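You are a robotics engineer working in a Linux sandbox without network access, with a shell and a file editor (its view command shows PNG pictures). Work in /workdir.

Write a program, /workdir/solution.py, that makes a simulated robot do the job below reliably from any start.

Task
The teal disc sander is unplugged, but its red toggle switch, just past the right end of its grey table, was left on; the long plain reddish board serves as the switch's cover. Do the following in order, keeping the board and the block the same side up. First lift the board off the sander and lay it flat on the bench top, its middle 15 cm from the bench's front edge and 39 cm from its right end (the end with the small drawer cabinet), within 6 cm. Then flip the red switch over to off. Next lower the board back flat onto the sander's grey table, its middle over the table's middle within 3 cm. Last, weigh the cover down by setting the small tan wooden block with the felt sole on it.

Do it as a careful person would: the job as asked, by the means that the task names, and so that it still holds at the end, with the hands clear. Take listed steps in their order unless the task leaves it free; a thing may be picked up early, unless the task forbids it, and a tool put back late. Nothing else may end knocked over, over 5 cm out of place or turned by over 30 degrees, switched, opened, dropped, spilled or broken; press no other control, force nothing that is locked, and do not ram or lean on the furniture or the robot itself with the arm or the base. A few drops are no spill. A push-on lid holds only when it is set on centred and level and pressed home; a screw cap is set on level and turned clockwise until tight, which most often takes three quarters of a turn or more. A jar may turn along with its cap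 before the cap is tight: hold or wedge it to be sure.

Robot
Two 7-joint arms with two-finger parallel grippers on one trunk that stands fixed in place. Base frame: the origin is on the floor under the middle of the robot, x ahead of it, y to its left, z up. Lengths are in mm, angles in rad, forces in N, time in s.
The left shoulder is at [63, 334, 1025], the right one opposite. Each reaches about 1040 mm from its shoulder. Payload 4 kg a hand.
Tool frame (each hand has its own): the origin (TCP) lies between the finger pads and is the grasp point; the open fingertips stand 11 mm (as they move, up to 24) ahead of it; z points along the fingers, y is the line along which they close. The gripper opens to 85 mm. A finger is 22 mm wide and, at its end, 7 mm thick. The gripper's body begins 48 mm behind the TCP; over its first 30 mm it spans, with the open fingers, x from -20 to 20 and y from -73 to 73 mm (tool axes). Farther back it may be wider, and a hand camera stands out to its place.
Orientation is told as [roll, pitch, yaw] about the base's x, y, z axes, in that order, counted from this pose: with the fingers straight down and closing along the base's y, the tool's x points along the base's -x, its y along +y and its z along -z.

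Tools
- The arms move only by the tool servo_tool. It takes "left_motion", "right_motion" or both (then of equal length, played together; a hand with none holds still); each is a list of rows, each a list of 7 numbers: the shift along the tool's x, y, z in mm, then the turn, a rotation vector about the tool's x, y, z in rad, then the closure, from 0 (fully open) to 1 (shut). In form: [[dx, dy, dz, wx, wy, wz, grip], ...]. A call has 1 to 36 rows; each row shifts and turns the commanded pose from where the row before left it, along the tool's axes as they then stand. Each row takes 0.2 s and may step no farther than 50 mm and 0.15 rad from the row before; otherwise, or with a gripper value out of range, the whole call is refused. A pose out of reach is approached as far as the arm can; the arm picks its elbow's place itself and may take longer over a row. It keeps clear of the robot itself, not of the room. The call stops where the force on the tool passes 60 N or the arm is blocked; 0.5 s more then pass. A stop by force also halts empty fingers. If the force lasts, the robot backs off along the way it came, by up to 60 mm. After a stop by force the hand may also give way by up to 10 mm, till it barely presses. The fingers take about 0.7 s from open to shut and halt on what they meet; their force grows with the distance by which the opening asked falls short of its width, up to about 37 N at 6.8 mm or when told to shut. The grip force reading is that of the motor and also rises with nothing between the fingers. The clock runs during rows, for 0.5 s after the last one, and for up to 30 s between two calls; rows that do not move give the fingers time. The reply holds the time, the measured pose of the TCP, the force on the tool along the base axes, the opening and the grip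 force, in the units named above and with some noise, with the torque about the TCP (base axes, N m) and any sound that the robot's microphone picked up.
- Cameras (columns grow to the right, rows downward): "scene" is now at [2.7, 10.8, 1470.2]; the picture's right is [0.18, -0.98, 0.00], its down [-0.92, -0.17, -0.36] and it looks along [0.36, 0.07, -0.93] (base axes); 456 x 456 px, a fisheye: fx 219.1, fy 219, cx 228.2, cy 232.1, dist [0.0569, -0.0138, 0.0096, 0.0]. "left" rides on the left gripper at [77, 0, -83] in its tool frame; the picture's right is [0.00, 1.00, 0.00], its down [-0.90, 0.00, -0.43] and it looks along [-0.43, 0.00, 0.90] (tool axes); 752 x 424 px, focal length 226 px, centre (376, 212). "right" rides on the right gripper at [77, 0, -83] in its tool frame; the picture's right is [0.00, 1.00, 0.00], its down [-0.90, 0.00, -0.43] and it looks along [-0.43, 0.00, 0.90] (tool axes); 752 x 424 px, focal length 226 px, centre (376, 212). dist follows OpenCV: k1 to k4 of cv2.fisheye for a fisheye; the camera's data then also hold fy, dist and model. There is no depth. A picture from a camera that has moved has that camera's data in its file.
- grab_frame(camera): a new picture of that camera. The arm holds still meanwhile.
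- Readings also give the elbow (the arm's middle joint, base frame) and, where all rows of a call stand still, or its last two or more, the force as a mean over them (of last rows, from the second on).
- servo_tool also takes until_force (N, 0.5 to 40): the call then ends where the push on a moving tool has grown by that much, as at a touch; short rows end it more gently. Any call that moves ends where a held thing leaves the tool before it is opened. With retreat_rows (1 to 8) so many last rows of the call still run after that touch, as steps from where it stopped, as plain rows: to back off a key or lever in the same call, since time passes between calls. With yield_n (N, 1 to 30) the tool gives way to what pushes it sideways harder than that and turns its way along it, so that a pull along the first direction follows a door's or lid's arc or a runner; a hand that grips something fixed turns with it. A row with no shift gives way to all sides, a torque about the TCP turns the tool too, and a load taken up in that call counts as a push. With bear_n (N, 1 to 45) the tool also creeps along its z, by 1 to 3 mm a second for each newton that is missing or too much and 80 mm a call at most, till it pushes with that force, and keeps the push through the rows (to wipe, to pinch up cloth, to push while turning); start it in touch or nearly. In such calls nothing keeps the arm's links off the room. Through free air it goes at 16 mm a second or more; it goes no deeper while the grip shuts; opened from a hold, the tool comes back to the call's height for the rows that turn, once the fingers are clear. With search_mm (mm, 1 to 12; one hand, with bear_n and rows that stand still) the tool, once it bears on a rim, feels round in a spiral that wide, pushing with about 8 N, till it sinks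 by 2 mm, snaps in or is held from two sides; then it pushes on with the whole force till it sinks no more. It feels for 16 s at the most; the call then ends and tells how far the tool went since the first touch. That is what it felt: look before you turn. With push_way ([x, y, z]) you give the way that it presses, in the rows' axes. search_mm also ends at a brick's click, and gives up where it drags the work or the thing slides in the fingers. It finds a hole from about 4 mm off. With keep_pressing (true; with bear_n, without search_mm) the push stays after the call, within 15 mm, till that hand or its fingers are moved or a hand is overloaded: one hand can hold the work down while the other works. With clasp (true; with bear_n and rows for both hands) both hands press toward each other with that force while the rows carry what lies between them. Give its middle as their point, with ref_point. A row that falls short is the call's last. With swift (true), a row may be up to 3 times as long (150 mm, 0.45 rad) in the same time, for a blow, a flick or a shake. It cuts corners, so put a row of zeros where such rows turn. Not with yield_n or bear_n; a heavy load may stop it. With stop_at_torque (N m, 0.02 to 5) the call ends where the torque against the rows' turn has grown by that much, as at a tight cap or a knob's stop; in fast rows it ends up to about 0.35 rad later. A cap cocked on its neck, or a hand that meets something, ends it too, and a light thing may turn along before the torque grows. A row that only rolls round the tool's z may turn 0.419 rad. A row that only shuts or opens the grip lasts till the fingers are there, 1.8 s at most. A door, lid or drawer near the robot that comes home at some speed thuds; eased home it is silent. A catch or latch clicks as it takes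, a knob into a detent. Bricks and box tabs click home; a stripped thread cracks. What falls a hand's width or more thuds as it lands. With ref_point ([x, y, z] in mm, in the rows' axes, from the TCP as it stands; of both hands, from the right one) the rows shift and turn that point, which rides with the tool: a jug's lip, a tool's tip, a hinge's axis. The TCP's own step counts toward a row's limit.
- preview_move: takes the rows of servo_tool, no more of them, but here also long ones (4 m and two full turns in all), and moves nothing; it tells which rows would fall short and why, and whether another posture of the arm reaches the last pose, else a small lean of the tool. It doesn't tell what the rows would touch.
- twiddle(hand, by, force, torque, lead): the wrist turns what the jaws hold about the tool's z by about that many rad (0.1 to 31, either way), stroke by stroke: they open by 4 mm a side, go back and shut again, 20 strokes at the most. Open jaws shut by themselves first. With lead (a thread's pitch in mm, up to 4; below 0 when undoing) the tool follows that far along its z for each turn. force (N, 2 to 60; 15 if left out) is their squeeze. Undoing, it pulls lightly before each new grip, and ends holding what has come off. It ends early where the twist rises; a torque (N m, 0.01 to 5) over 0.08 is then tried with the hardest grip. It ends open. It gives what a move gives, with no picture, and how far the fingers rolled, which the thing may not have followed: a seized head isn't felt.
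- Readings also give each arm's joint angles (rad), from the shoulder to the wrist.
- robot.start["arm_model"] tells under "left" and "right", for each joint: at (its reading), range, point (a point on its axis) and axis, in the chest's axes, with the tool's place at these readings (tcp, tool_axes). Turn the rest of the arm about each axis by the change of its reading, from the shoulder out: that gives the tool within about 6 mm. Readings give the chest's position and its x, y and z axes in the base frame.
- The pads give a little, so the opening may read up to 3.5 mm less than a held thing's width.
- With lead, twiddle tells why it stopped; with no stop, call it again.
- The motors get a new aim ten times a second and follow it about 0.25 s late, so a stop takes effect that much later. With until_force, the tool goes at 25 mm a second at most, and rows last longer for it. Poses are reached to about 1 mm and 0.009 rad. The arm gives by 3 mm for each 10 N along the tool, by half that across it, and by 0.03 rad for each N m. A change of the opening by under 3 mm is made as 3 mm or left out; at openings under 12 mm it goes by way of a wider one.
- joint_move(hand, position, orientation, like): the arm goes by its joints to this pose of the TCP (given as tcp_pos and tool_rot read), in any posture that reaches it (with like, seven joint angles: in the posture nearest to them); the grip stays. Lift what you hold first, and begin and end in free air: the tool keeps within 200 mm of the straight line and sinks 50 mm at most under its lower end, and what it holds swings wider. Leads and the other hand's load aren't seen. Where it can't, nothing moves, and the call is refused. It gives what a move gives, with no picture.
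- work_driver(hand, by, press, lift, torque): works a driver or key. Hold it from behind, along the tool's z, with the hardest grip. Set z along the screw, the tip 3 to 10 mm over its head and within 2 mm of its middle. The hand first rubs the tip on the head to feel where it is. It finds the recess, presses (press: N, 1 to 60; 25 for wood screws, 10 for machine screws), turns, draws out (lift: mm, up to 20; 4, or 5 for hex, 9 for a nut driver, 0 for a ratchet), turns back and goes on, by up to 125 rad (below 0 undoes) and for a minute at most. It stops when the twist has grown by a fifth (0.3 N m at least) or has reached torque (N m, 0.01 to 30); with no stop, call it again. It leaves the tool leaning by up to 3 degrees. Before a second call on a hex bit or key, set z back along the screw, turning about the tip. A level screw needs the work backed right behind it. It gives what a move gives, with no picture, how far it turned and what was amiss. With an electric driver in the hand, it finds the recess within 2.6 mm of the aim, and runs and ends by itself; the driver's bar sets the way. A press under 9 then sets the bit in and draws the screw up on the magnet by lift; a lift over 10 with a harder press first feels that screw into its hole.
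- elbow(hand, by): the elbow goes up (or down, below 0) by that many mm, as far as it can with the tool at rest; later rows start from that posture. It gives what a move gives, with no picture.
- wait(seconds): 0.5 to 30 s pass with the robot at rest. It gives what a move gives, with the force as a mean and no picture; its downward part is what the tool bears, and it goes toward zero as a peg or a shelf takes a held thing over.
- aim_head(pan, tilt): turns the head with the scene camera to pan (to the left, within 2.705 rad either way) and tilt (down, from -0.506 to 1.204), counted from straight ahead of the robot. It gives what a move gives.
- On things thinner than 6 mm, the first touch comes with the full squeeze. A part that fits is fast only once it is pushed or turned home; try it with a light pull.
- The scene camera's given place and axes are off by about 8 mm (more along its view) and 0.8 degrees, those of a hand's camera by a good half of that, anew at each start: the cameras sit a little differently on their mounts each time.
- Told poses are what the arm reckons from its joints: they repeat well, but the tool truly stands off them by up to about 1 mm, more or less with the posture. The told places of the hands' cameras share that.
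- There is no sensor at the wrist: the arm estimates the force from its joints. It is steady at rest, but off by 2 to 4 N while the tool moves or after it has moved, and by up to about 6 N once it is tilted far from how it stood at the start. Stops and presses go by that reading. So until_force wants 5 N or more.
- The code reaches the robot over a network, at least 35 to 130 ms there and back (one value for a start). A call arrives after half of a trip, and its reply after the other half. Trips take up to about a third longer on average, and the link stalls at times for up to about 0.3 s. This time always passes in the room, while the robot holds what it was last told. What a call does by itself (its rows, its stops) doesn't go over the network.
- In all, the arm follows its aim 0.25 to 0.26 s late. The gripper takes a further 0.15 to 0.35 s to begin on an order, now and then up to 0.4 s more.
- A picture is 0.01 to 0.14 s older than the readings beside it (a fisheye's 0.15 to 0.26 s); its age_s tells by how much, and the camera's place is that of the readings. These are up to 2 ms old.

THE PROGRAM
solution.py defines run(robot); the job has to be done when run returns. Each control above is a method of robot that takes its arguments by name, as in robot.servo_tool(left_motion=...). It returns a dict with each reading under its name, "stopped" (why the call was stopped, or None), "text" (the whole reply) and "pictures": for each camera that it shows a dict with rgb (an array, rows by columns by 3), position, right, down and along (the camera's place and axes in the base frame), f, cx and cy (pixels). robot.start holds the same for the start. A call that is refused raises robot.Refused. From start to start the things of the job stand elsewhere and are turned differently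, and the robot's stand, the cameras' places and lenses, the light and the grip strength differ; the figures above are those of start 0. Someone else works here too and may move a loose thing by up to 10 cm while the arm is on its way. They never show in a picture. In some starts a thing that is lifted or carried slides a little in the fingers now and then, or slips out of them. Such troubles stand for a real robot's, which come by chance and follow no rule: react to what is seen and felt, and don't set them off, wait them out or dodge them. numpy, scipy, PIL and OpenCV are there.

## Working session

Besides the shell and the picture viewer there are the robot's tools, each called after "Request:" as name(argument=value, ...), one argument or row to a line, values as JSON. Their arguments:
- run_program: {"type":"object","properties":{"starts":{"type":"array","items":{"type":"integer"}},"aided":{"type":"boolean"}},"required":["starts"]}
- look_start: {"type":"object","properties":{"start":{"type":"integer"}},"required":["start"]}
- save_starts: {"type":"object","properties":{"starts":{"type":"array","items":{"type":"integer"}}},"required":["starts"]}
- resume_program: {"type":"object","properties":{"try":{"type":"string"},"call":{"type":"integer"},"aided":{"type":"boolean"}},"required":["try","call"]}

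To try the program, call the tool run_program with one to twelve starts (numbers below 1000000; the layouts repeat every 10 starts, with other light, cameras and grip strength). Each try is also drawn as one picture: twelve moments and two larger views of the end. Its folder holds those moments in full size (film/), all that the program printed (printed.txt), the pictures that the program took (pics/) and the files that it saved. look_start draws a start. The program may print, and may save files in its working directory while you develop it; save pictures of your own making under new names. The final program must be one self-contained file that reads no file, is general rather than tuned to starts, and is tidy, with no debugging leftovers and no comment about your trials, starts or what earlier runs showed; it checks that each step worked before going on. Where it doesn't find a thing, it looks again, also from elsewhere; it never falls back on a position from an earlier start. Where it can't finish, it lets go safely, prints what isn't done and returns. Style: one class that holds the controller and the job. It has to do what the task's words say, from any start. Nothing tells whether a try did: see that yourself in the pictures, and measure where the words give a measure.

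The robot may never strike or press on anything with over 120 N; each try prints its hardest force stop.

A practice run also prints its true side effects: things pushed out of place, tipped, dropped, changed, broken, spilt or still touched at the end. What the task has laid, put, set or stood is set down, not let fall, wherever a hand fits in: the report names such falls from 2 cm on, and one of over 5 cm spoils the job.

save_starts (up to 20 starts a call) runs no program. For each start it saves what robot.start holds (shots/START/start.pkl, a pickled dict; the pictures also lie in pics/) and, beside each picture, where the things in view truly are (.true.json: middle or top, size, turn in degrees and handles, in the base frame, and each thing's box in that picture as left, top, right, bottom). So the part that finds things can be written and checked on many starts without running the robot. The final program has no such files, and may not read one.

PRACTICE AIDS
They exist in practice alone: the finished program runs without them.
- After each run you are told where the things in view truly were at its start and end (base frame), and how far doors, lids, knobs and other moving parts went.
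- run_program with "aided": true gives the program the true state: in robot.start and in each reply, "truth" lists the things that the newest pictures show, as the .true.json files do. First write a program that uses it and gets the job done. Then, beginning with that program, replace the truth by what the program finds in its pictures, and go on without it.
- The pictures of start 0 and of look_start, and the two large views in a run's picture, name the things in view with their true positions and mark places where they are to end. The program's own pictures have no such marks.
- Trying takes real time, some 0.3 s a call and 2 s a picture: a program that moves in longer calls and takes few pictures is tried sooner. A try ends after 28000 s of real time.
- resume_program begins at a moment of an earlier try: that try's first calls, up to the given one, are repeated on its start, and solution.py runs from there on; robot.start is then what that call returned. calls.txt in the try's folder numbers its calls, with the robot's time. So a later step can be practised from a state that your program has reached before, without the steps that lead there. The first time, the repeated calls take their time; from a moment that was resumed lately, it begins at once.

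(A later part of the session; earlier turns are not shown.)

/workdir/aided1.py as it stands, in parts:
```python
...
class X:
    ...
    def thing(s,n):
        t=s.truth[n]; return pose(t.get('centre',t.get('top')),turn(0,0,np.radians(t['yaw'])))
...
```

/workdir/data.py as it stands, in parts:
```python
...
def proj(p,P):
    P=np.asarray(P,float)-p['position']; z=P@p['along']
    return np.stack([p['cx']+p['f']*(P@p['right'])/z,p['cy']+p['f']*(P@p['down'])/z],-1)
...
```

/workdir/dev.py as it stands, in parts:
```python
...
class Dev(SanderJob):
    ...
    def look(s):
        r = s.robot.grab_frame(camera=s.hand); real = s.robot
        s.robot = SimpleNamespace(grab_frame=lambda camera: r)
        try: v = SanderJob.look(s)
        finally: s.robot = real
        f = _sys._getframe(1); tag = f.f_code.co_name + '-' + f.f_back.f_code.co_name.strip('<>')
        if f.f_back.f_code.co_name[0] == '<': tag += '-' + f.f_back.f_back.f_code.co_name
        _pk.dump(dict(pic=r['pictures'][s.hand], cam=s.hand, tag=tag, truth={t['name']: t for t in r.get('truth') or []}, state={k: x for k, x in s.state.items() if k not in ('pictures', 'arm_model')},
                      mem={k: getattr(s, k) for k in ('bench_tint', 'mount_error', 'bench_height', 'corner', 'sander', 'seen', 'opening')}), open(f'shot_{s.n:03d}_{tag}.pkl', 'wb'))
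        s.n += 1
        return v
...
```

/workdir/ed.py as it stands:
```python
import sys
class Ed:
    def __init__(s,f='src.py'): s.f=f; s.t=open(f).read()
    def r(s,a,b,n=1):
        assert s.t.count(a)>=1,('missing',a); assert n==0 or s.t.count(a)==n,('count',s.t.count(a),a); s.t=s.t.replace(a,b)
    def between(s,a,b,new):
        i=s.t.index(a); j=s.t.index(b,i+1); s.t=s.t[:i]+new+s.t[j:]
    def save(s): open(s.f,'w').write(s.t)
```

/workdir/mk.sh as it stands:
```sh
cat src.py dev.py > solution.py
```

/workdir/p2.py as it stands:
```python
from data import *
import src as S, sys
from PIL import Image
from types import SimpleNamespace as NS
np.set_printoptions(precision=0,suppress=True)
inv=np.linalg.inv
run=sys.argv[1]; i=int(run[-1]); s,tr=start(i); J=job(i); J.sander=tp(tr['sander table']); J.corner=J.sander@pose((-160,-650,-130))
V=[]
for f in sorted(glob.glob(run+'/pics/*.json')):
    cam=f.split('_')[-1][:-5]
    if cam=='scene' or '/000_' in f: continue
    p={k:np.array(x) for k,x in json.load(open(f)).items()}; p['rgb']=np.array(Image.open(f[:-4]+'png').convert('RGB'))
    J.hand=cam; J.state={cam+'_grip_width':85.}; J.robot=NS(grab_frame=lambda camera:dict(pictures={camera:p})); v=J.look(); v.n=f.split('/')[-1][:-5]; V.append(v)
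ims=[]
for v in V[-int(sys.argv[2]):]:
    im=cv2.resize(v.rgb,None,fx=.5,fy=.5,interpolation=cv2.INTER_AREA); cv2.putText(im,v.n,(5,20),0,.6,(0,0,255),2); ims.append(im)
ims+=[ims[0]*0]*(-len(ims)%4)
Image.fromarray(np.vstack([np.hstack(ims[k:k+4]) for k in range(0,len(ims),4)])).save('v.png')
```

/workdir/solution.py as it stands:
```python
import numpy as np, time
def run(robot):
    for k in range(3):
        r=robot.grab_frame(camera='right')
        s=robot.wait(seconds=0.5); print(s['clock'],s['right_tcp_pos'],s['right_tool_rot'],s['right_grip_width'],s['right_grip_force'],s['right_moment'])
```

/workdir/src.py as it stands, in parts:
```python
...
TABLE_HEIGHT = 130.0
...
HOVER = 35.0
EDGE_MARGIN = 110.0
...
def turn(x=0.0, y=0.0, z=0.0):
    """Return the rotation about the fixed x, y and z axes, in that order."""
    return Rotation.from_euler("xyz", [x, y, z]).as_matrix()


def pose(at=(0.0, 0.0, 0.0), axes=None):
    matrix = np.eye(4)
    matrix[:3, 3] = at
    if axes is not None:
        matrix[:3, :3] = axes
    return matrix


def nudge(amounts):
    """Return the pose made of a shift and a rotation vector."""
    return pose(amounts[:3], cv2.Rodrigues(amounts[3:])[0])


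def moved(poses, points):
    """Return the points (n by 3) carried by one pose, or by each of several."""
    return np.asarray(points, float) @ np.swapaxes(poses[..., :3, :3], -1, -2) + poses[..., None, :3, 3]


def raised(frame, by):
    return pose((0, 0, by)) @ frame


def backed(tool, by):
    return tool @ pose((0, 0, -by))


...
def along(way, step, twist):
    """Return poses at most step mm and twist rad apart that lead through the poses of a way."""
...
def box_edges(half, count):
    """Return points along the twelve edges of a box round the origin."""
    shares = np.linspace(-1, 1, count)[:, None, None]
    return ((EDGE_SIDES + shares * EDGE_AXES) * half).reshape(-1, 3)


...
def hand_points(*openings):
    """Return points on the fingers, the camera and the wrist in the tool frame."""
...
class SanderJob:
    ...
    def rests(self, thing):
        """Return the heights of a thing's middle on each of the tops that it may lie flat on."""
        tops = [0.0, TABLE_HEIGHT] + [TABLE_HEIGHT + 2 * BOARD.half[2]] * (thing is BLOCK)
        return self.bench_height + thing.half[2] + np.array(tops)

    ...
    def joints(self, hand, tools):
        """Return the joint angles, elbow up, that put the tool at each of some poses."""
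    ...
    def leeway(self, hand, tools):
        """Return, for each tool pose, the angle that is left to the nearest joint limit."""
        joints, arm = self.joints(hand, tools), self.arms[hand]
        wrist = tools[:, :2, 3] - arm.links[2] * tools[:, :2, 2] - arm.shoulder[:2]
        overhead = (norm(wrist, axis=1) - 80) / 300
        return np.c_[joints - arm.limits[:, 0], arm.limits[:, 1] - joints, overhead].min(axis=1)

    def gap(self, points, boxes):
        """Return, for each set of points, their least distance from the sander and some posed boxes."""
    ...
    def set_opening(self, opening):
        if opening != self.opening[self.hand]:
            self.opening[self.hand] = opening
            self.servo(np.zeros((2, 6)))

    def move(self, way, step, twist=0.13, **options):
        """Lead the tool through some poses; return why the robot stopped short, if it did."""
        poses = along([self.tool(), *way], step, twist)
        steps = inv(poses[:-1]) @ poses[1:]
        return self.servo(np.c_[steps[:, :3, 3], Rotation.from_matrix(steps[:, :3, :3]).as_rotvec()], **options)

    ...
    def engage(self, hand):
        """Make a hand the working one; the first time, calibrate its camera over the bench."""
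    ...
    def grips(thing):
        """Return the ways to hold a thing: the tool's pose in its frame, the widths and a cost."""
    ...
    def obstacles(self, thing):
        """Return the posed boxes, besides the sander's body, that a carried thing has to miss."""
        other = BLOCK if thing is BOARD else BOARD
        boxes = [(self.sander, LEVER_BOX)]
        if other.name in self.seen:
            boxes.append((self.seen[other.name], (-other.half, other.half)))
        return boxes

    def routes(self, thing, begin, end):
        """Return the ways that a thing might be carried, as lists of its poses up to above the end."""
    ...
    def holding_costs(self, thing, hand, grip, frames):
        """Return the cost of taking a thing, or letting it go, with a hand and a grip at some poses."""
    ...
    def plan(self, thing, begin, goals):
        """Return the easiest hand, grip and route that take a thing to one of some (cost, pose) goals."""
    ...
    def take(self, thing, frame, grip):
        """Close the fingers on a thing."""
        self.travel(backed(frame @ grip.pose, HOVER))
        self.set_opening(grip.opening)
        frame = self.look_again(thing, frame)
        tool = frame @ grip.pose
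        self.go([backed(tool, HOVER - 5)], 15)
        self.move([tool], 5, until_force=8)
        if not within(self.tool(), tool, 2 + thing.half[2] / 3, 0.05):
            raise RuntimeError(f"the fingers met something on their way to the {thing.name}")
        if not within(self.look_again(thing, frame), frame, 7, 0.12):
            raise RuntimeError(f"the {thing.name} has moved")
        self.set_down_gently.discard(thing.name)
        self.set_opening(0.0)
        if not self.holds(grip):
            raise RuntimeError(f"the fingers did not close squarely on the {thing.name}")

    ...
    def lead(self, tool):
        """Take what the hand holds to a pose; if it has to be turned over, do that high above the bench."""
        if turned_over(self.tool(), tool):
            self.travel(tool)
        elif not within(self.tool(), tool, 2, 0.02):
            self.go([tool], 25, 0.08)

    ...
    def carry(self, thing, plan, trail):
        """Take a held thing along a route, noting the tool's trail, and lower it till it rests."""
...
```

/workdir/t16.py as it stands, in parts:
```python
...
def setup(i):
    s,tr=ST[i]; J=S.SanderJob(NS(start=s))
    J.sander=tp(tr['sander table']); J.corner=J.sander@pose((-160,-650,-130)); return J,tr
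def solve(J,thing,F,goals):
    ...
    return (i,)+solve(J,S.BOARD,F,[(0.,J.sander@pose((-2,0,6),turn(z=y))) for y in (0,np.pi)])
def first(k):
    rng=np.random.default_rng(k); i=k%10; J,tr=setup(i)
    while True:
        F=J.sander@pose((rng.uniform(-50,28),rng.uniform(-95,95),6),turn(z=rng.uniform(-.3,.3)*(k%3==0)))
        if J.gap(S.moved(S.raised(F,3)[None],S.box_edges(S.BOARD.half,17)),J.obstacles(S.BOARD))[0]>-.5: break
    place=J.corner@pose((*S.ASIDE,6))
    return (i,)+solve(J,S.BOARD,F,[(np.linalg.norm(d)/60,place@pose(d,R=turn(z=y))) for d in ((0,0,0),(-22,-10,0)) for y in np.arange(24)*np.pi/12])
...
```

```bash
cd /workdir && export OMP_NUM_THREADS=1 OPENBLAS_NUM_THREADS=1; cat > rp.py <<'EOF'
# Replay an unaided try's pictures through its own program, with faked motion, and log what it concluded.
from data import *
import sys, importlib.util
from PIL import Image
from types import SimpleNamespace as NS
run=sys.argv[1]; srcf=sys.argv[2] if len(sys.argv)>2 else run+'/solution.py'
G={}; exec(open(srcf).read()+open('dev.py').read().replace("_pk.dump(","0 and _pk.dump("),G); S=NS(**G)
files=[f for f in sorted(glob.glob(run+'/pics/*.json')) if '/000_' not in f]
class R:
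    Refused=KeyError
    start=start(int(run[-1]))[0]
    def grab_frame(s,camera):
        if not files: sys.exit('out of pictures')
        f=files.pop(0); assert camera in f,(camera,f)
        p={k:np.array(x) for k,x in json.load(open(f)).items()}; p['rgb']=np.array(Image.open(f[:-4]+'png').convert('RGB'))
        d=np.linalg.norm((J.tool()@S.MOUNT)[:3,3]-p['position']); J.state['clock']=int(f.split('/')[-1][:3])
        if d>12: print('   (pose differs',round(d),f[-14:],')')
        return dict(pictures={camera:p})
class P(S.Dev):
    T={}; w=0
    def tool(s): return s.T.get(s.hand,np.eye(4))
    def grip_width(s): return s.opening[s.hand] or s.w
    def servo(s,steps,**k):
        for st in steps: s.T[s.hand]=s.tool()@S.nudge(st)
        return 'force' if k.get('until_force')==7 else None
    def go(s,way,*a,**k): s.T[s.hand]=way[-1]
    def swing(s,tool): s.T[s.hand]=tool; return True
    def take(s,thing,frame,grip): s.w=grip.width; S.Dev.take(s,thing,frame,grip)
    def lower(s,h): s.T[s.hand]=S.raised(s.tool(),h-s.tool()[2,3]); return True
J=P(R()); J.state=dict(clock=0); J.run()
EOF
python rp.py runs/014_start105 2>&1 | cut -c1-170 | tail -32
```

```text
   19 calib right True [ 5.5  0.3 -2.7] [-0.04, 0.17, 0.22] 881.7
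   24 survey True [ 588.1   -1.9 1011.7] -0.08 corner (-161.6,-647.1,-130.0 y0.0 t0.0)
   32 #9 find board (7.1,-1.9,6.0 y-0.1 t0.0) 1.00 0.3s
   32 plan right c1.67 grip [   0.  -118.    14.7] cam [-0.0, 1.0, 0.0] stops 4 (-11.7,-257.0,-124.0 y45.0 t0.0) 1.3s
   44  #12 hold_as_seen board 1.00 [-0.7 -3.8 -3.7] [ 0.1 -0.   0. ]
   64 #16 find board (-10.2,-259.4,-124.0 y45.1 t0.0) 0.94 0.3s
   66 #17 knob [  45.3 -119.9  -38. ]
   81 #18 knob [  16.  -119.8  -38. ]
   90 #20 find board (-10.0,-259.3,-124.0 y45.2 t0.0) 0.97 0.3s
   90 plan right c1.83 grip [   0.  -118.    14.7] cam [-0.0, 1.0, 0.0] stops 4 (-2.0,0.0,6.0 y-0.0 t0.0) 0.8s
  105  #24 hold_as_seen board 1.00 [-1.7 -3.9 -1.9] [0.3 0.  0. ]
  118 #26 find board (-2.4,-1.1,6.0 y-0.0 t0.0) 0.94 0.3s
  127 #28 find board (-2.4,-1.2,6.0 y-0.0 t0.0) 0.92 0.3s
  138 calib left True [ -1.2  -2.1 -11.3] [0.16, 0.31, -0.0] 881.7
  146 #34 find block (116.9,307.3,-116.0 y34.6 t0.0) 0.97 0.5s
  146 plan left c0.52 grip [-4.1  0.  15.3] cam [0.97, -0.0, 0.26] stops 5 (-2.4,-1.2,26.0 y22.5 t0.0) 0.6s
  162  #37 look_again board 0.67 [-0.2 -3.8  0. ] [ 0.  0. -0.]
  175    fit flat 0.76 (-1.8,-3.0,6.0 y0.1 t0.0)
  175    fit free 0.87 (-0.8,-2.2,2.5 y-0.0 t6.5)
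  175 #39 find board (-1.8,-3.0,6.0 y0.1 t0.0) 0.76 1.3s
  184 #41 find block (1.3,-4.5,14.0 y25.0 t0.0) 0.91 0.5s
  184 plan None
  184 plan None
Trying again: there is no way to move the block
  193    fit flat 0.69 (-1.9,-2.9,6.0 y0.1 t0.0)
  193    fit free 0.85 (-0.8,-1.9,2.1 y-0.0 t6.4)
  193 #43 find board (-1.9,-2.9,6.0 y0.1 t0.0) 0.69 1.3s
  202 #45 find block (-2.7,-1.1,26.0 y22.3 t0.0) 0.89 0.5s
The job is done.
```

```bash
cd /workdir && export OMP_NUM_THREADS=1 OPENBLAS_NUM_THREADS=1; cp src.py src_v3.py; python - <<'EOF'
from ed import Ed
e=Ed()
e.r('''# The things: half sizes of the body and of its coloured part, and that part's middle.
BOARD = SimpleNamespace(name="board", half=np.array([30.0, 160.0, 6.0]), least_support=0.5,
                        shown=np.array([30.0, 160.0, 6.0]), middle=(0.0, 0.0, 0.0))
BLOCK = SimpleNamespace(name="block", half=np.array([32.5, 22.5, 14.0]), least_support=0.7,
                        shown=np.array([31.6, 21.6, 11.0]), middle=(0.0, 0.0, 2.2))''',
'''# The things: half sizes of the body and of its coloured part, that part's middle, and how high
# they are carried over what they pass.  The board needs room for its free end to sag.
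BOARD = SimpleNamespace(name="board", half=np.array([30.0, 160.0, 6.0]), least_support=0.5,
                        shown=np.array([30.0, 160.0, 6.0]), middle=(0.0, 0.0, 0.0), clearance=60.0)
BLOCK = SimpleNamespace(name="block", half=np.array([32.5, 22.5, 14.0]), least_support=0.7,
                        shown=np.array([31.6, 21.6, 11.0]), middle=(0.0, 0.0, 2.2), clearance=25.0)''')
e.r('''# Clearances: of a travelling hand over the bench, of a carried thing over what it passes,
# of the open fingers before they take a thing, and of a lifted thing from the bench's edge.
HEADROOM = 240.0
CARRY_HEIGHT = 25.0
''','''# Clearances: of a travelling hand over the bench, of the open fingers before they take a thing,
# and of a lifted thing from the bench's edge.
HEADROOM = 240.0
''')
e.r('CARRY_HEIGHT','thing.clearance',0)
e.r('''        """Return the heights of a thing's middle on each of the tops that it may lie flat on."""
        tops = [0.0, TABLE_HEIGHT] + [TABLE_HEIGHT + 2 * BOARD.half[2]] * (thing is BLOCK)
        return self.bench_height + thing.half[2] + np.array(tops)''',
'''        """Return the heights of a thing's middle when it lies on the bench and on the sander."""
        cover = 2 * BOARD.half[2] if thing is BLOCK else 0.0
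        return self.bench_height + thing.half[2] + np.array([0.0, TABLE_HEIGHT + cover])''')
e.between('    def transfer(self','    @staticmethod\n    def attempt','''    def put_back(self, trail):
        """Take what is left between the fingers back along the tool's trail and lower it till it rests."""
        self.servo(np.zeros((3, 6)))
        if self.grip_width() < 5:
            return False
        with contextlib.suppress(RuntimeError):
            for tool in [*trail[:0:-1], raised(trail[0], 10)]:
                self.lead(tool, until_force=15)
        self.lower(trail[0][2, 3])
        return True

    def transfer(self, thing, frame, plan):
        """Pick a thing up, carry it along a route and set it down; on trouble, put it back."""
        self.engage(plan.hand)
        trail = []
        try:
            self.take(thing, frame, plan.grip)
            trail.append(self.tool())
            self.carry(thing, plan, trail)
            self.seen[thing.name] = plan.end
            self.set_down_gently.add(thing.name)
        except RuntimeError:
            self.failed_grips.append((self.hand, frame @ plan.grip.pose))
            if trail and self.put_back(trail):
                self.seen[thing.name] = frame
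            raise
        finally:
            self.set_opening(plan.grip.opening)
            self.move([backed(self.tool(), HOVER)], 20)

''')
e.r('''    def lead(self, tool):''','''    def lead(self, tool, **options):''')
e.r('''self.go([tool], 25, 0.08)''','''self.go([tool], 25, 0.08, **options)''')
e.save()
EOF
sh mk.sh; python t2.py | cut -c1-150; python t16.py board 0 100 | cut -c1-150
```

```text
0 right 0 (-32.0,-3.0,6.0 y0.0 t0.0)
    0 plan right c0.33 grip [ 0.   0.  14.7] cam [-0.0, -1.0, 0.0] stops 4 (-10.0,-260.0,-124.0 y45.0 t0.0) 1.4s
    0 plan right c1.53 grip [   0.  -118.    14.7] cam [-0.0, -1.0, 0.0] stops 4 (-2.0,0.0,6.0 y0.0 t0.0) 0.7s
   block (154.0,350.0,-116.0 y-60.0 t0.0)
    0 plan left c0.78 grip [-7.9  0.  13.7] cam [0.87, -0.0, 0.5] stops 5 (-2.0,0.0,26.0 y-45.0 t0.0) 0.7s
1 right -45 (25.5,-4.2,6.0 y0.0 t0.0)
    0 plan right c2.24 grip [   0.  -118.    14.7] cam [-0.0, -1.0, 0.0] stops 4 (-10.0,-260.0,-124.0 y45.0 t0.0) 5.7s
    0 plan right c0.93 grip [   0.  -118.    14.7] cam [-0.0, -1.0, 0.0] stops 4 (-2.0,0.0,6.0 y0.0 t0.0) 0.3s
   block (71.4,416.5,-116.0 y179.0 t0.0)
    0 plan right c0.27 grip [ 4.1  0.  15.3] cam [-0.97, 0.0, 0.26] stops 5 (-2.0,0.0,26.0 y180.0 t0.0) 0.7s
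2 right -45 (13.4,3.5,6.0 y0.0 t0.0)
    0 plan right c1.01 grip [   0.  -118.    14.7] cam [-0.0, -1.0, 0.0] stops 5 (-10.0,-260.0,-124.0 y45.0 t0.0) 0.8s
    0 plan right c0.93 grip [   0.  -118.    14.7] cam [-0.0, -1.0, 0.0] stops 4 (-2.0,-0.0,6.0 y0.0 t0.0) 0.4s
   block (-133.6,296.3,-116.0 y-133.0 t0.0)
    0 plan right c0.28 grip [ 0.   0.  15.9] cam [-1.0, 0.0, 0.0] stops 5 (-2.0,-0.0,26.0 y180.0 t0.0) 0.6s
3 left 45 (-22.6,1.4,6.0 y-0.0 t0.0)
    0 plan left c0.81 grip [  0.  108.   14.7] cam [-0.0, -1.0, 0.0] stops 4 (-10.0,-260.0,-124.0 y60.0 t0.0) 1.2s
    0 plan left c1.00 grip [  0.  118.   14.7] cam [-0.0, -1.0, 0.0] stops 4 (-2.0,0.0,6.0 y-0.0 t0.0) 0.5s
   block (-25.5,391.7,-116.0 y-81.0 t0.0)
    0 plan left c0.40 grip [ 0.   0.  15.9] cam [1.0, -0.0, 0.0] stops 4 (-2.0,0.0,26.0 y-0.0 t0.0) 0.7s
4 right 0 (20.0,1.0,6.0 y0.0 t0.0)
    0 plan right c2.36 grip [   0.  -120.9   16.1] cam [-0.0, 0.99, 0.15] stops 5 (-10.0,-260.0,-124.0 y-75.0 t0.0) 4.6s
    0 plan right c1.67 grip [   0.  -118.    14.7] cam [-0.0, 1.0, 0.0] stops 5 (-2.0,0.0,6.0 y0.0 t0.0) 0.5s
   block (38.0,418.0,-116.0 y-175.0 t0.0)
    0 plan left c0.36 grip [ 4.1  0.  15.3] cam [-0.97, 0.0, 0.26] stops 5 (-2.0,0.0,26.0 y157.5 t0.0) 0.4s
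5 right 0 (6.0,-4.0,6.0 y0.0 t0.0)
    0 plan right c1.15 grip [   0.  -108.    14.7] cam [-0.0, 1.0, 0.0] stops 5 (-10.0,-260.0,-124.0 y-75.0 t0.0) 1.4s
    0 plan right c1.17 grip [   0.  -118.    14.7] cam [-0.0, 1.0, 0.0] stops 5 (-2.0,0.0,6.0 y0.0 t0.0) 0.3s
   block (115.0,306.0,-116.0 y34.0 t0.0)
    0 plan left c0.30 grip [-4.1  0.  15.3] cam [0.97, -0.0, 0.26] stops 5 (-2.0,0.0,26.0 y22.5 t0.0) 0.5s
6 left 45 (7.8,-3.5,6.0 y-0.0 t0.0)
    0 plan left c1.03 grip [  0.  118.   14.7] cam [-0.0, -1.0, 0.0] stops 4 (-10.0,-260.0,-124.0 y60.0 t0.0) 1.0s
    0 plan left c1.00 grip [  0.  118.   14.7] cam [-0.0, -1.0, 0.0] stops 4 (-2.0,0.0,6.0 y-0.0 t0.0) 0.5s
   block (159.1,306.2,-116.0 y-148.0 t0.0)
    0 plan left c0.24 grip [ 0.   0.  15.9] cam [1.0, -0.0, 0.0] stops 5 (-2.0,0.0,26.0 y180.0 t0.0) 0.6s
7 right 0 (28.0,0.0,6.0 y0.0 t0.0)
    0 plan right c4.24 grip [   0.  -120.9   16.1] cam [-0.0, 0.99, 0.15] stops 5 (-10.0,-260.0,-124.0 y-75.0 t0.0) 5.2s
    0 plan right c1.66 grip [   0.  -118.    14.7] cam [-0.0, 1.0, 0.0] stops 5 (-2.0,0.0,6.0 y0.0 t0.0) 0.5s
   block (-122.0,436.0,-116.0 y-58.0 t0.0)
    0 plan left c0.40 grip [-4.1  0.  15.3] cam [0.97, -0.0, 0.26] stops 5 (-2.0,0.0,26.0 y-22.5 t0.0) 0.4s
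8 right -45 (27.6,2.1,6.0 y0.0 t0.0)
    0 plan right c2.79 grip [   0.  -118.    14.7] cam [-0.0, -1.0, 0.0] stops 4 (-10.0,-260.0,-124.0 y45.0 t0.0) 6.1s
    0 plan right c0.93 grip [   0.  -118.    14.7] cam [-0.0, -1.0, 0.0] stops 4 (-2.0,0.0,6.0 y0.0 t0.0) 0.4s
   block (200.8,374.8,-116.0 y-78.0 t0.0)
    0 plan right c0.90 grip [-0.  -3.  11.3] cam [-0.0, -0.97, -0.26] stops 5 (-2.0,0.0,26.0 y-112.5 t0.0) 0.4s
9 right 0 (28.0,-2.0,6.0 y0.0 t0.0)
    0 plan right c3.98 grip [   0.  -110.9   16.1] cam [-0.0, 0.99, 0.15] stops 5 (-10.0,-260.0,-124.0 y-75.0 t0.0) 5.3s
    0 plan right c1.40 grip [   0.  -118.    14.7] cam [-0.0, 1.0, 0.0] stops 5 (-2.0,0.0,6.0 y0.0 t0.0) 0.5s
   block (85.0,281.0,-116.0 y58.0 t0.0)
    0 plan left c1.22 grip [ 0.   5.9 10.2] cam [-0.0, -0.87, 0.5] stops 5 (-2.0,0.0,26.0 y67.5 t0.0) 0.5s
5 [55, -208] y93: rDONE c4.5
9 [70, -313] y109: r[30, -320]c2.8 rDONE c2.7
6 [55, -333] y125: r[-60, -320]c6.1 l[-60, -320]c3.4 lDONE c2.3
7 [64, -338] y100: r[30, -320]c2.8 rDONE c4.1
3 [-84, -326] y129: l[-60, -320]c2.8 l[-60, -320]c2.9 lDONE c2.3
6 [-17, -323] y12: lDONE c4.2
7 [32, -306] y81: rDONE c4.9
7 [41, -219] y84: r[30, -320]c3.6 rDONE c4.1
0 [94, -323] y116: r[30, -320]c2.7 rDONE c2.6
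4 [76, -266] y122: r[30, -320]c2.8 rDONE c2.8
9 [82, -356] y166: r[30, -320]c3.3 rDONE c2.7
3 [-57, -361] y113: r[-60, -320]c3.9 l[-60, -320]c3.4 lDONE c2.3
6 [12, -335] y111: r[-60, -320]c4.7 l[-60, -320]c3.4 lDONE c2.3
1 [-65, -191] y72: rDONE c4.2
100 stuck 0 regrip 10 70s
```

```bash
cd /workdir && export OMP_NUM_THREADS=1 OPENBLAS_NUM_THREADS=1; python - <<'EOF'
import re
t=open('t16.py').read()
t=t.replace("def first(k):","""def front(k):
    rng=np.random.default_rng(k); i=k%10; J,tr=setup(i)
    while True:
        F=J.sander@pose((rng.uniform(-140,-60),rng.uniform(-200,-20),-124),turn(z=rng.uniform(-1.2,1.2)))
        if J.gap(S.moved(S.raised(F,3)[None],S.box_edges(S.BOARD.half,17)),J.obstacles(S.BOARD))[0]>1: break
    return (i,)+solve(J,S.BOARD,F,[(0.,J.sander@pose((-2,0,6),turn(z=y))) for y in (0,np.pi)])
def first(k):""")
open('t16.py','w').write(t)
EOF
python t16.py front 0 60 | cut -c1-150
cat > p4.py <<'EOF'
from t16 import *
import itertools
J,tr=setup(1); J.hand='right'
F=J.sander@pose((-91,-141,-124),turn(z=np.radians(50)))
print('gap',J.gap(S.moved(S.raised(F,3)[None],S.box_edges(S.BOARD.half,17)),J.obstacles(S.BOARD)))
for hand in S.SIDES:
  for g in J.grips(S.BOARD):
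    T=(F@g.pose)[None]; pts=S.hand_points(g.width,g.opening)
    l=J.leeway(hand,T)[0]; gp=J.gap(S.moved(T,pts),J.obstacles(S.BOARD))[0]; gp2=J.gap(S.moved(S.backed(T,35),pts),J.obstacles(S.BOARD))[0]
    if l>0.05 and min(gp,gp2)>3: print(hand,g.pose[:3,3].round(),g.pose[:3,0].round(2),round(l,2),round(gp),round(gp2))
print(solve(J,S.BOARD,F,[(0.,J.sander@pose((-2,0,6),turn(z=y))) for y in (0,np.pi)]))
EOF
python p4.py | tail -30; python p2.py runs/014_start101 4
```

```text
0 [-91, -69] y6: STUCK
4 [-134, -91] y-17: STUCK
6 [-110, -22] y18: STUCK
9 [-70, -148] y14: STUCK
0 [-64, -163] y45: STUCK
7 [-106, -90] y33: STUCK
8 [-133, -25] y9: STUCK
0 [-132, -22] y27: STUCK
1 [-106, -180] y63: rDONE c4.4
6 [-89, -170] y7: STUCK
7 [-77, -119] y20: STUCK
2 [-103, -143] y6: STUCK
7 [-131, -47] y27: STUCK
9 [-128, -159] y61: rDONE c4.1
2 [-84, -183] y65: rDONE c4.9
3 [-118, -150] y-11: STUCK
4 [-130, -154] y-13: STUCK
6 [-90, -60] y2: STUCK
8 [-109, -93] y2: STUCK
9 [-131, -39] y17: STUCK
0 [-135, -100] y-13: STUCK
1 [-128, -65] y-13: STUCK
2 [-91, -97] y3: STUCK
7 [-113, -166] y-2: STUCK
9 [-131, -109] y42: lDONE c4.8
60 stuck 21 regrip 0 155s
gap [1.44167548]
right [ 0. 55. 15.] [-0. -1.  0.] 0.08 17 17
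right [-0. 52. 16.] [-0.   -0.99 -0.15] 0.18 5 4
right [ -0. 105.  16.] [-0.   -0.99 -0.15] 0.06 32 32
right [ -0. 102.  17.] [-0.   -0.96 -0.3 ] 0.15 31 32
right [-0. 99. 18.] [-0.   -0.88 -0.48] 0.27 21 8
right [ -0. 112.  17.] [-0.   -0.96 -0.3 ] 0.13 31 31
right [ -0. 109.  18.] [-0.   -0.88 -0.48] 0.25 29 16
right [ 0. 55. 15.] [-0.  1.  0.] 0.08 17 17
right [ 0. 52. 16.] [-0.    0.99  0.15] 0.16 5 4
right [  0. 105.  16.] [-0.    0.99  0.15] 0.06 35 45
right [  0. 102.  17.] [-0.    0.96  0.3 ] 0.13 35 33
right [ 0. 99. 18.] [-0.    0.88  0.48] 0.06 21 8
right [  0. 112.  17.] [-0.    0.96  0.3 ] 0.13 35 40
right [  0. 109.  18.] [-0.    0.88  0.48] 0.07 29 16
(-1, 0, '[-91, -141] y50: STUCK')
```

View /workdir/v.png

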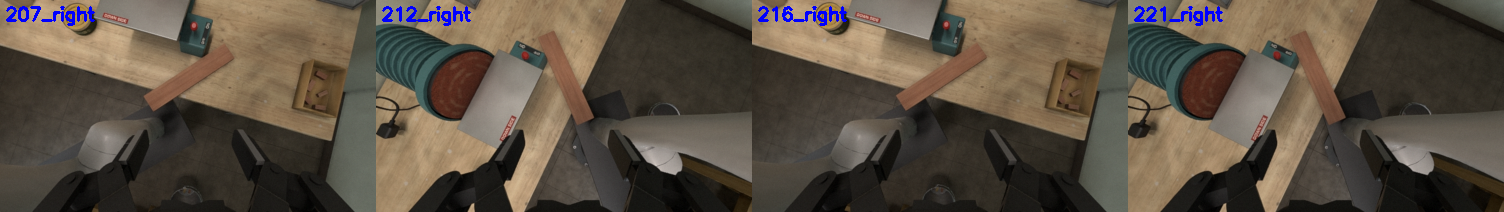

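```bash
cd /workdir && export OMP_NUM_THREADS=1 OPENBLAS_NUM_THREADS=1; python - <<'EOF'
from ed import Ed
e=Ed()
e.r('''        inward = EDGE_MARGIN - (inv(self.corner) @ begin)[0, 3]
        if inward > 0:
            departure.append(raised(level, 35))
            level = pose(inward * self.corner[:3, 0]) @ level
''','''        short = EDGE_MARGIN - (inv(self.corner) @ begin)[0, 3]
        inward = pose(short * self.corner[:3, 0]) @ level
        if short > 0 and self.gap(moved(inward, box_edges(thing.half, 17)), self.obstacles(thing)) > 20:
            departure.append(raised(level, 35))
            level = inward
''')
e.save()
EOF
python t16.py front 0 60 | cut -c1-150; python p4.py | tail -1
```

```text
0 [-64, -163] y45: STUCK
1 [-106, -180] y63: rDONE c4.4
9 [-128, -159] y61: lDONE c4.1
2 [-84, -183] y65: rDONE c4.8
6 [-90, -60] y2: l[-60, -320]c8.4 l[-60, -320]c2.9 lDONE c2.3
60 stuck 1 regrip 1 32s
(-1, 0, '[-91, -141] y50: STUCK')
```

```bash
cd /workdir && export OMP_NUM_THREADS=1 OPENBLAS_NUM_THREADS=1; cat > p4.py <<'EOF'
from t16 import *
np.set_printoptions(precision=2,suppress=True,linewidth=200)
for i,u,v,y in ((1,-91,-141,50),(0,-64,-163,45)):
  J,tr=setup(i); J.hand='right'
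  F=J.sander@pose((u,v,-124),turn(z=np.radians(y))); body=S.box_edges(S.BOARD.half,17); B=J.obstacles(S.BOARD)
  for hand in S.SIDES:
   for g in J.grips(S.BOARD):
    if not np.isfinite(J.holding_costs(S.BOARD,hand,g,F[None])[0]): continue
    r=J.routes(S.BOARD,F,J.sander@pose((-2,0,6)))[0]; T=S.along(np.array(r[:2])@g.pose,20,.1)
    print(hand,g.pose[:3,3].round(),g.pose[:3,0].round(2),'lee',J.leeway(hand,T)[::3],'hand',J.gap(S.moved(T,S.hand_points(60)),B)[::3].round(),'body',J.gap(S.moved(T@np.linalg.inv(g.pose),body),B)[::2].round(), J.joints(hand,T[-1:])[0])
EOF
python p4.py
```

```text
right [ 0. 55. 15.] [-0. -1.  0.] lee [0.09 0.23 0.35 0.35] hand [ 25.  31.  63. 122.] body [ 1.  1. 30. 36. 89.] [-1.14 -0.31  0.    1.96  0.    1.49 -0.34]
right [-0. 52. 16.] [-0.   -0.99 -0.15] lee [0.19 0.32 0.47 0.45] hand [ 13.  26.  63. 119.] body [ 1.  1. 30. 36. 89.] [-1.21 -0.19  0.    1.89 -0.04  1.59 -0.27]
right [ -0. 105.  16.] [-0.   -0.99 -0.15] lee [0.07 0.22 0.34 0.34] hand [ 35.  67. 100. 129.] body [ 1.  1. 30. 36. 89.] [-1.13 -0.32  0.    1.97 -0.05  1.63 -0.35]
right [ -0. 102.  17.] [-0.   -0.96 -0.3 ] lee [0.16 0.29 0.44 0.34] hand [ 35.  59. 100. 119.] body [ 1.  1. 30. 36. 89.] [-1.2  -0.2   0.    1.92 -0.08  1.7  -0.28]
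right [-0. 99. 18.] [-0.   -0.88 -0.48] lee [0.27 0.38 0.44 0.24] hand [ 29.  35. 101. 109.] body [ 1.  1. 30. 36. 89.] [-1.26 -0.04  0.    1.87 -0.11  1.8  -0.22]
right [ -0. 112.  17.] [-0.   -0.96 -0.3 ] lee [0.14 0.27 0.42 0.33] hand [ 35.  57. 107. 123.] body [ 1.  1. 30. 36. 89.] [-1.19 -0.22  0.    1.94 -0.09  1.71 -0.29]
right [ -0. 109.  18.] [-0.   -0.88 -0.48] lee [0.25 0.36 0.44 0.24] hand [ 36.  36. 108. 111.] body [ 1.  1. 30. 36. 89.] [-1.25 -0.06  0.    1.89 -0.11  1.8  -0.23]
right [ 0. 55. 15.] [-0.  1.  0.] lee [0.09 0.23 0.26 0.26] hand [ 25.  31.  63. 137.] body [ 1.  1. 30. 36. 89.] [-1.14 -0.31  0.    1.96 -0.    1.49  2.8 ]
right [ 0. 52. 16.] [-0.    0.99  0.15] lee [0.15 0.17 0.18 0.18] hand [ 13.  26.  63. 125.] body [ 1.  1. 30. 36. 89.] [-1.21 -0.19  0.    1.89 -0.04  1.59  2.87]
right [  0. 105.  16.] [-0.    0.99  0.15] lee [0.07 0.22 0.25 0.26] hand [ 54.  67. 100. 166.] body [ 1.  1. 30. 36. 89.] [-1.13 -0.32  0.    1.97 -0.05  1.63  2.79]
right [  0. 102.  17.] [-0.    0.96  0.3 ] lee [0.13 0.15 0.17 0.19] hand [ 43.  62. 100. 155.] body [ 1.  1. 30. 36. 89.] [-1.2  -0.2   0.    1.92 -0.08  1.7   2.86]
right [ 0. 99. 18.] [-0.    0.88  0.48] lee [0.06 0.09 0.11 0.13] hand [ 29.  57. 101. 141.] body [ 1.  1. 30. 36. 89.] [-1.26 -0.04  0.    1.87 -0.11  1.8   2.92]
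right [  0. 112.  17.] [-0.    0.96  0.3 ] lee [0.14 0.17 0.19 0.2 ] hand [ 50.  70. 107. 159.] body [ 1.  1. 30. 36. 89.] [-1.19 -0.22  0.    1.94 -0.09  1.71  2.85]
right [  0. 109.  18.] [-0.    0.88  0.48] lee [0.06 0.09 0.12 0.14] hand [ 37.  64. 108. 147.] body [ 1.  1. 30. 36. 89.] [-1.25 -0.06  0.    1.89 -0.11  1.8   2.91]
left [ 0. 64. 18.] [-0.   -0.88  0.48] lee [0.26 0.3  0.3  0.3 ] hand [ 16.  16.  50. 128.] body [ 3.  3. 27. 33. 90.] [ 0.9   0.46  0.    1.22  0.07  0.96 -0.14]
left [  0. 108.  15.] [-0. -1.  0.] lee [0.32 0.32 0.32 0.21] hand [ 29.  36.  68. 124.] body [ 3.  3. 27. 33. 90.] [ 0.88  0.79  0.    0.52 -0.    1.83 -0.1 ]
left [  0. 111.  16.] [-0.   -0.99  0.15] lee [0.31 0.31 0.31 0.31] hand [ 32.  41.  81. 129.] body [ 3.  3. 27. 33. 90.] [ 0.89  0.61  0.    0.86  0.02  1.52 -0.11]
left [ -0. 105.  16.] [-0.   -0.99 -0.15] lee [ 0.32  0.31  0.07 -0.2 ] hand [ 18.  31.  68. 119.] body [ 3.  3. 27. 33. 90.] [ 0.88  1.05  0.    0.   -0.02  2.24 -0.1 ]
left [  0. 114.  17.] [-0.   -0.96  0.3 ] lee [0.3 0.3 0.3 0.3] hand [ 39.  46.  81. 135.] body [ 3.  3. 27. 33. 90.] [ 0.9   0.48  0.    1.12  0.04  1.24 -0.12]
left [  0. 117.  18.] [-0.   -0.88  0.48] lee [0.17 0.28 0.28 0.28] hand [ 53.  53.  81. 153.] body [ 3.  3. 27. 33. 90.] [ 0.92  0.34  0.    1.42  0.08  0.89 -0.17]
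left [  0. 118.  15.] [-0. -1.  0.] lee [0.32 0.32 0.32 0.25] hand [ 32.  43.  74. 120.] body [ 3.  3. 27. 33. 90.] [ 0.88  0.75  0.    0.6   0.    1.79 -0.1 ]
left [  0. 121.  16.] [-0.   -0.99  0.15] lee [0.31 0.31 0.31 0.31] hand [ 32.  48.  88. 130.] body [ 3.  3. 27. 33. 90.] [ 0.89  0.58  0.    0.92  0.02  1.49 -0.11]
left [ -0. 115.  16.] [-0.   -0.99 -0.15] lee [ 0.32  0.32  0.14 -0.2 ] hand [ 25.  38.  74. 115.] body [ 3.  3. 27. 33. 90.] [ 0.88  1.04  0.    0.   -0.02  2.25 -0.1 ]
left [  0. 124.  17.] [-0.   -0.96  0.3 ] lee [0.3 0.3 0.3 0.3] hand [ 46.  53.  88. 142.] body [ 3.  3. 27. 33. 90.] [ 0.9   0.45  0.    1.17  0.04  1.23 -0.13]
left [  0. 127.  18.] [-0.   -0.88  0.48] lee [0.16 0.28 0.28 0.28] hand [ 60.  60.  87. 160.] body [ 3.  3. 27. 33. 90.] [ 0.92  0.31  0.    1.45  0.08  0.88 -0.17]
left [-0. 64. 18.] [-0.    0.88 -0.48] lee [0.13 0.1  0.07 0.06] hand [ 16.  16.  50. 128.] body [ 3.  3. 27. 33. 90.] [0.9  0.46 0.   1.22 0.07 0.96 3.  ]
left [ -0. 117.  18.] [-0.    0.88 -0.48] lee [0.17 0.13 0.1  0.08] hand [ 53.  53.  81. 165.] body [ 3.  3. 27. 33. 90.] [0.92 0.34 0.   1.42 0.08 0.89 2.98]
left [ -0. 124.  17.] [-0.    0.96 -0.3 ] lee [0.07 0.05 0.05 0.04] hand [ 53.  53.  88. 165.] body [ 3.  3. 27. 33. 90.] [0.9  0.45 0.   1.17 0.04 1.23 3.02]
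left [ -0. 127.  18.] [-0.    0.88 -0.48] lee [0.16 0.14 0.11 0.08] hand [ 60.  60.  87. 172.] body [ 3.  3. 27. 33. 90.] [0.92 0.31 0.   1.45 0.08 0.88 2.97]
right [ 0. 64. 18.] [-0.   -0.88  0.48] lee [0.49 0.49 0.49 0.49] hand [ 16.  16.  50. 128.] body [ 3.  3. 27. 33. 90.] [ 0.71  0.25  0.    1.54  0.51  1.35 -1.61]
right [  0. 108.  15.] [-0. -1.  0.] lee [0.73 0.73 0.73 0.56] hand [ 29.  36.  68. 124.] body [ 3.  3. 27. 33. 90.] [ 0.47  0.28  0.    1.38 -0.    1.48 -1.25]
right [  0. 111.  16.] [-0.   -0.99  0.15] lee [0.62 0.62 0.62 0.61] hand [ 32.  41.  81. 129.] body [ 3.  3. 27. 33. 90.] [ 0.58  0.25  0.    1.43  0.15  1.43 -1.38]
right [ -0. 105.  16.] [-0.   -0.99 -0.15] lee [0.81 0.84 0.67 0.49] hand [ 18.  31.  68. 119.] body [ 3.  3. 27. 33. 90.] [ 0.36  0.32  0.    1.33 -0.14  1.55 -1.14]
right [  0. 114.  17.] [-0.   -0.96  0.3 ] lee [0.51 0.51 0.51 0.51] hand [ 39.  46.  81. 135.] body [ 3.  3. 27. 33. 90.] [ 0.69  0.24  0.    1.48  0.3   1.41 -1.53]
right [  0. 117.  18.] [-0.   -0.88  0.48] lee [0.36 0.36 0.36 0.36] hand [ 53.  53.  81. 153.] body [ 3.  3. 27. 33. 90.] [ 0.84  0.24  0.    1.54  0.51  1.41 -1.73]
right [   0. -108.   15.] [-0. -1.  0.] lee [0.91 0.77 0.6  0.41] hand [ 15.  69. 104. 126.] body [ 3.  3. 27. 33. 90.] [ 0.08  0.56  0.    0.95 -0.    1.63 -0.86]
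right [  -0. -111.   16.] [-0.   -0.99 -0.15] lee [0.76 0.6  0.43 0.23] hand [ 20.  72. 110. 130.] body [ 3.  3. 27. 33. 90.] [ 0.01  0.66  0.    0.77 -0.11  1.81 -0.82]
right [  -0. -114.   17.] [-0.   -0.96 -0.3 ] lee [0.58 0.42 0.25 0.04] hand [ 26.  72. 115. 131.] body [ 3.  3. 27. 33. 90.] [-0.05  0.79  0.    0.57 -0.22  2.   -0.81]
right [  -0. -117.   18.] [-0.   -0.88 -0.48] lee [ 0.32  0.18 -0.   -0.36] hand [ 38.  73. 111. 111.] body [ 3.  3. 27. 33. 90.] [-0.11  1.09  0.    0.   -0.46  2.4  -0.96]
right [  0. 118.  15.] [-0. -1.  0.] lee [0.71 0.71 0.71 0.57] hand [ 32.  43.  74. 120.] body [ 3.  3. 27. 33. 90.] [ 0.49  0.27  0.    1.39  0.    1.48 -1.27]
right [  0. 121.  16.] [-0.   -0.99  0.15] lee [0.6 0.6 0.6 0.6] hand [ 32.  48.  88. 130.] body [ 3.  3. 27. 33. 90.] [ 0.6   0.25  0.    1.44  0.15  1.43 -1.41]
right [ -0. 115.  16.] [-0.   -0.99 -0.15] lee [0.8  0.82 0.68 0.5 ] hand [ 25.  38.  74. 115.] body [ 3.  3. 27. 33. 90.] [ 0.38  0.31  0.    1.34 -0.14  1.54 -1.16]
right [  0. 124.  17.] [-0.   -0.96  0.3 ] lee [0.48 0.48 0.48 0.48] hand [ 46.  53.  88. 142.] body [ 3.  3. 27. 33. 90.] [ 0.72  0.23  0.    1.48  0.3   1.41 -1.55]
right [ -0. 112.  17.] [-0.   -0.96 -0.3 ] lee [0.86 0.76 0.59 0.42] hand [ 15.  34.  74. 109.] body [ 3.  3. 27. 33. 90.] [ 0.29  0.37  0.    1.29 -0.26  1.62 -1.07]
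right [  0. 127.  18.] [-0.   -0.88  0.48] lee [0.33 0.33 0.33 0.33] hand [ 60.  60.  87. 160.] body [ 3.  3. 27. 33. 90.] [ 0.87  0.25  0.    1.54  0.5   1.42 -1.75]
right [   0. -118.   15.] [-0. -1.  0.] lee [0.92 0.76 0.58 0.4 ] hand [ 22.  76. 111. 132.] body [ 3.  3. 27. 33. 90.] [ 0.06  0.58  0.    0.91 -0.    1.65 -0.85]
right [   0. -115.   16.] [-0.   -0.99  0.15] lee [0.78 0.91 0.74 0.55] hand [ 17.  71. 106. 127.] body [ 3.  3. 27. 33. 90.] [ 0.13  0.49  0.    1.07  0.12  1.49 -0.92]
right [  -0. -121.   16.] [-0.   -0.99 -0.15] lee [0.74 0.58 0.41 0.21] hand [ 27.  79. 116. 136.] body [ 3.  3. 27. 33. 90.] [-0.    0.69  0.    0.73 -0.11  1.83 -0.81]
right [  -0. -124.   17.] [-0.   -0.96 -0.3 ] lee [0.55 0.4  0.22 0.  ] hand [ 33.  79. 122. 138.] body [ 3.  3. 27. 33. 90.] [-0.06  0.82  0.    0.5  -0.22  2.04 -0.81]
right [  -0. -127.   18.] [-0.   -0.88 -0.48] lee [ 0.3   0.14 -0.05 -0.36] hand [ 45.  80. 104. 104.] body [ 3.  3. 27. 33. 90.] [-0.12  1.09  0.    0.   -0.45  2.4  -0.95]
right [-0. 64. 18.] [-0.    0.88 -0.48] lee [0.49 0.49 0.49 0.49] hand [ 16.  16.  50. 128.] body [ 3.  3. 27. 33. 90.] [0.71 0.25 0.   1.54 0.51 1.35 1.53]
right [  0. 108.  15.] [-0.  1.  0.] lee [0.73 0.73 0.73 0.56] hand [ 29.  36.  68. 141.] body [ 3.  3. 27. 33. 90.] [ 0.47  0.28  0.    1.38 -0.    1.48  1.89]
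right [  0. 105.  16.] [-0.    0.99  0.15] lee [0.81 0.84 0.67 0.49] hand [ 18.  31.  68. 130.] body [ 3.  3. 27. 33. 90.] [ 0.36  0.32  0.    1.33 -0.14  1.55  2.  ]
right [ -0. 111.  16.] [-0.    0.99 -0.15] lee [0.62 0.62 0.62 0.61] hand [ 40.  41.  81. 152.] body [ 3.  3. 27. 33. 90.] [0.58 0.25 0.   1.43 0.15 1.43 1.76]
right [ -0. 114.  17.] [-0.    0.96 -0.3 ] lee [0.51 0.51 0.51 0.51] hand [ 46.  46.  81. 158.] body [ 3.  3. 27. 33. 90.] [0.69 0.24 0.   1.48 0.3  1.41 1.62]
right [ -0. 117.  18.] [-0.    0.88 -0.48] lee [0.36 0.36 0.36 0.36] hand [ 53.  53.  81. 165.] body [ 3.  3. 27. 33. 90.] [0.84 0.24 0.   1.54 0.51 1.41 1.42]
right [   0. -108.   15.] [-0.  1.  0.] lee [0.77 0.77 0.6  0.41] hand [ 15.  69. 102. 126.] body [ 3.  3. 27. 33. 90.] [ 0.08  0.56  0.    0.95 -0.    1.63  2.28]
right [   0. -111.   16.] [-0.    0.99  0.15] lee [0.67 0.6  0.43 0.23] hand [ 20.  72. 106. 130.] body [ 3.  3. 27. 33. 90.] [ 0.01  0.66  0.    0.77 -0.11  1.81  2.33]
right [   0. -114.   17.] [-0.    0.96  0.3 ] lee [0.58 0.42 0.25 0.04] hand [ 26.  72. 115. 131.] body [ 3.  3. 27. 33. 90.] [-0.05  0.79  0.    0.57 -0.22  2.    2.33]
right [   0. -117.   18.] [-0.    0.88  0.48] lee [ 0.32  0.18 -0.   -0.36] hand [ 38.  73. 111. 111.] body [ 3.  3. 27. 33. 90.] [-0.11  1.09  0.    0.   -0.46  2.4   2.18]
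right [  0. 118.  15.] [-0.  1.  0.] lee [0.71 0.71 0.71 0.57] hand [ 36.  43.  74. 148.] body [ 3.  3. 27. 33. 90.] [ 0.49  0.27  0.    1.39 -0.    1.48  1.87]
right [  0. 115.  16.] [-0.    0.99  0.15] lee [0.8  0.82 0.68 0.5 ] hand [ 25.  38.  74. 137.] body [ 3.  3. 27. 33. 90.] [ 0.38  0.31  0.    1.34 -0.14  1.54  1.98]
right [ -0. 121.  16.] [-0.    0.99 -0.15] lee [0.6 0.6 0.6 0.6] hand [ 47.  48.  88. 159.] body [ 3.  3. 27. 33. 90.] [0.6  0.25 0.   1.44 0.15 1.43 1.74]
right [  0. 112.  17.] [-0.    0.96  0.3 ] lee [0.83 0.76 0.59 0.42] hand [ 15.  34.  74. 127.] body [ 3.  3. 27. 33. 90.] [ 0.29  0.37  0.    1.29 -0.26  1.62  2.07]
right [ -0. 124.  17.] [-0.    0.96 -0.3 ] lee [0.48 0.48 0.48 0.48] hand [ 53.  53.  88. 165.] body [ 3.  3. 27. 33. 90.] [0.72 0.23 0.   1.48 0.3  1.41 1.59]
right [ -0. 127.  18.] [-0.    0.88 -0.48] lee [0.33 0.33 0.33 0.33] hand [ 60.  60.  87. 172.] body [ 3.  3. 27. 33. 90.] [0.87 0.25 0.   1.54 0.5  1.42 1.4 ]
right [   0. -118.   15.] [-0.  1.  0.] lee [0.76 0.76 0.58 0.4 ] hand [ 22.  76. 103. 131.] body [ 3.  3. 27. 33. 90.] [ 0.06  0.58  0.    0.91 -0.    1.65  2.29]
right [   0. -121.   16.] [-0.    0.99  0.15] lee [0.66 0.58 0.41 0.21] hand [ 27.  79. 112. 136.] body [ 3.  3. 27. 33. 90.] [-0.    0.69  0.    0.73 -0.11  1.83  2.34]
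right [  -0. -115.   16.] [-0.    0.99 -0.15] lee [0.78 0.88 0.74 0.55] hand [ 17.  71.  96. 114.] body [ 3.  3. 27. 33. 90.] [0.13 0.49 0.   1.07 0.12 1.49 2.22]
right [   0. -124.   17.] [-0.    0.96  0.3 ] lee [0.55 0.4  0.22 0.  ] hand [ 33.  79. 122. 138.] body [ 3.  3. 27. 33. 90.] [-0.06  0.82  0.    0.5  -0.22  2.04  2.34]
right [   0. -127.   18.] [-0.    0.88  0.48] lee [ 0.3   0.14 -0.05 -0.36] hand [ 45.  80. 104. 104.] body [ 3.  3. 27. 33. 90.] [-0.12  1.09  0.    0.   -0.45  2.4   2.19]
```

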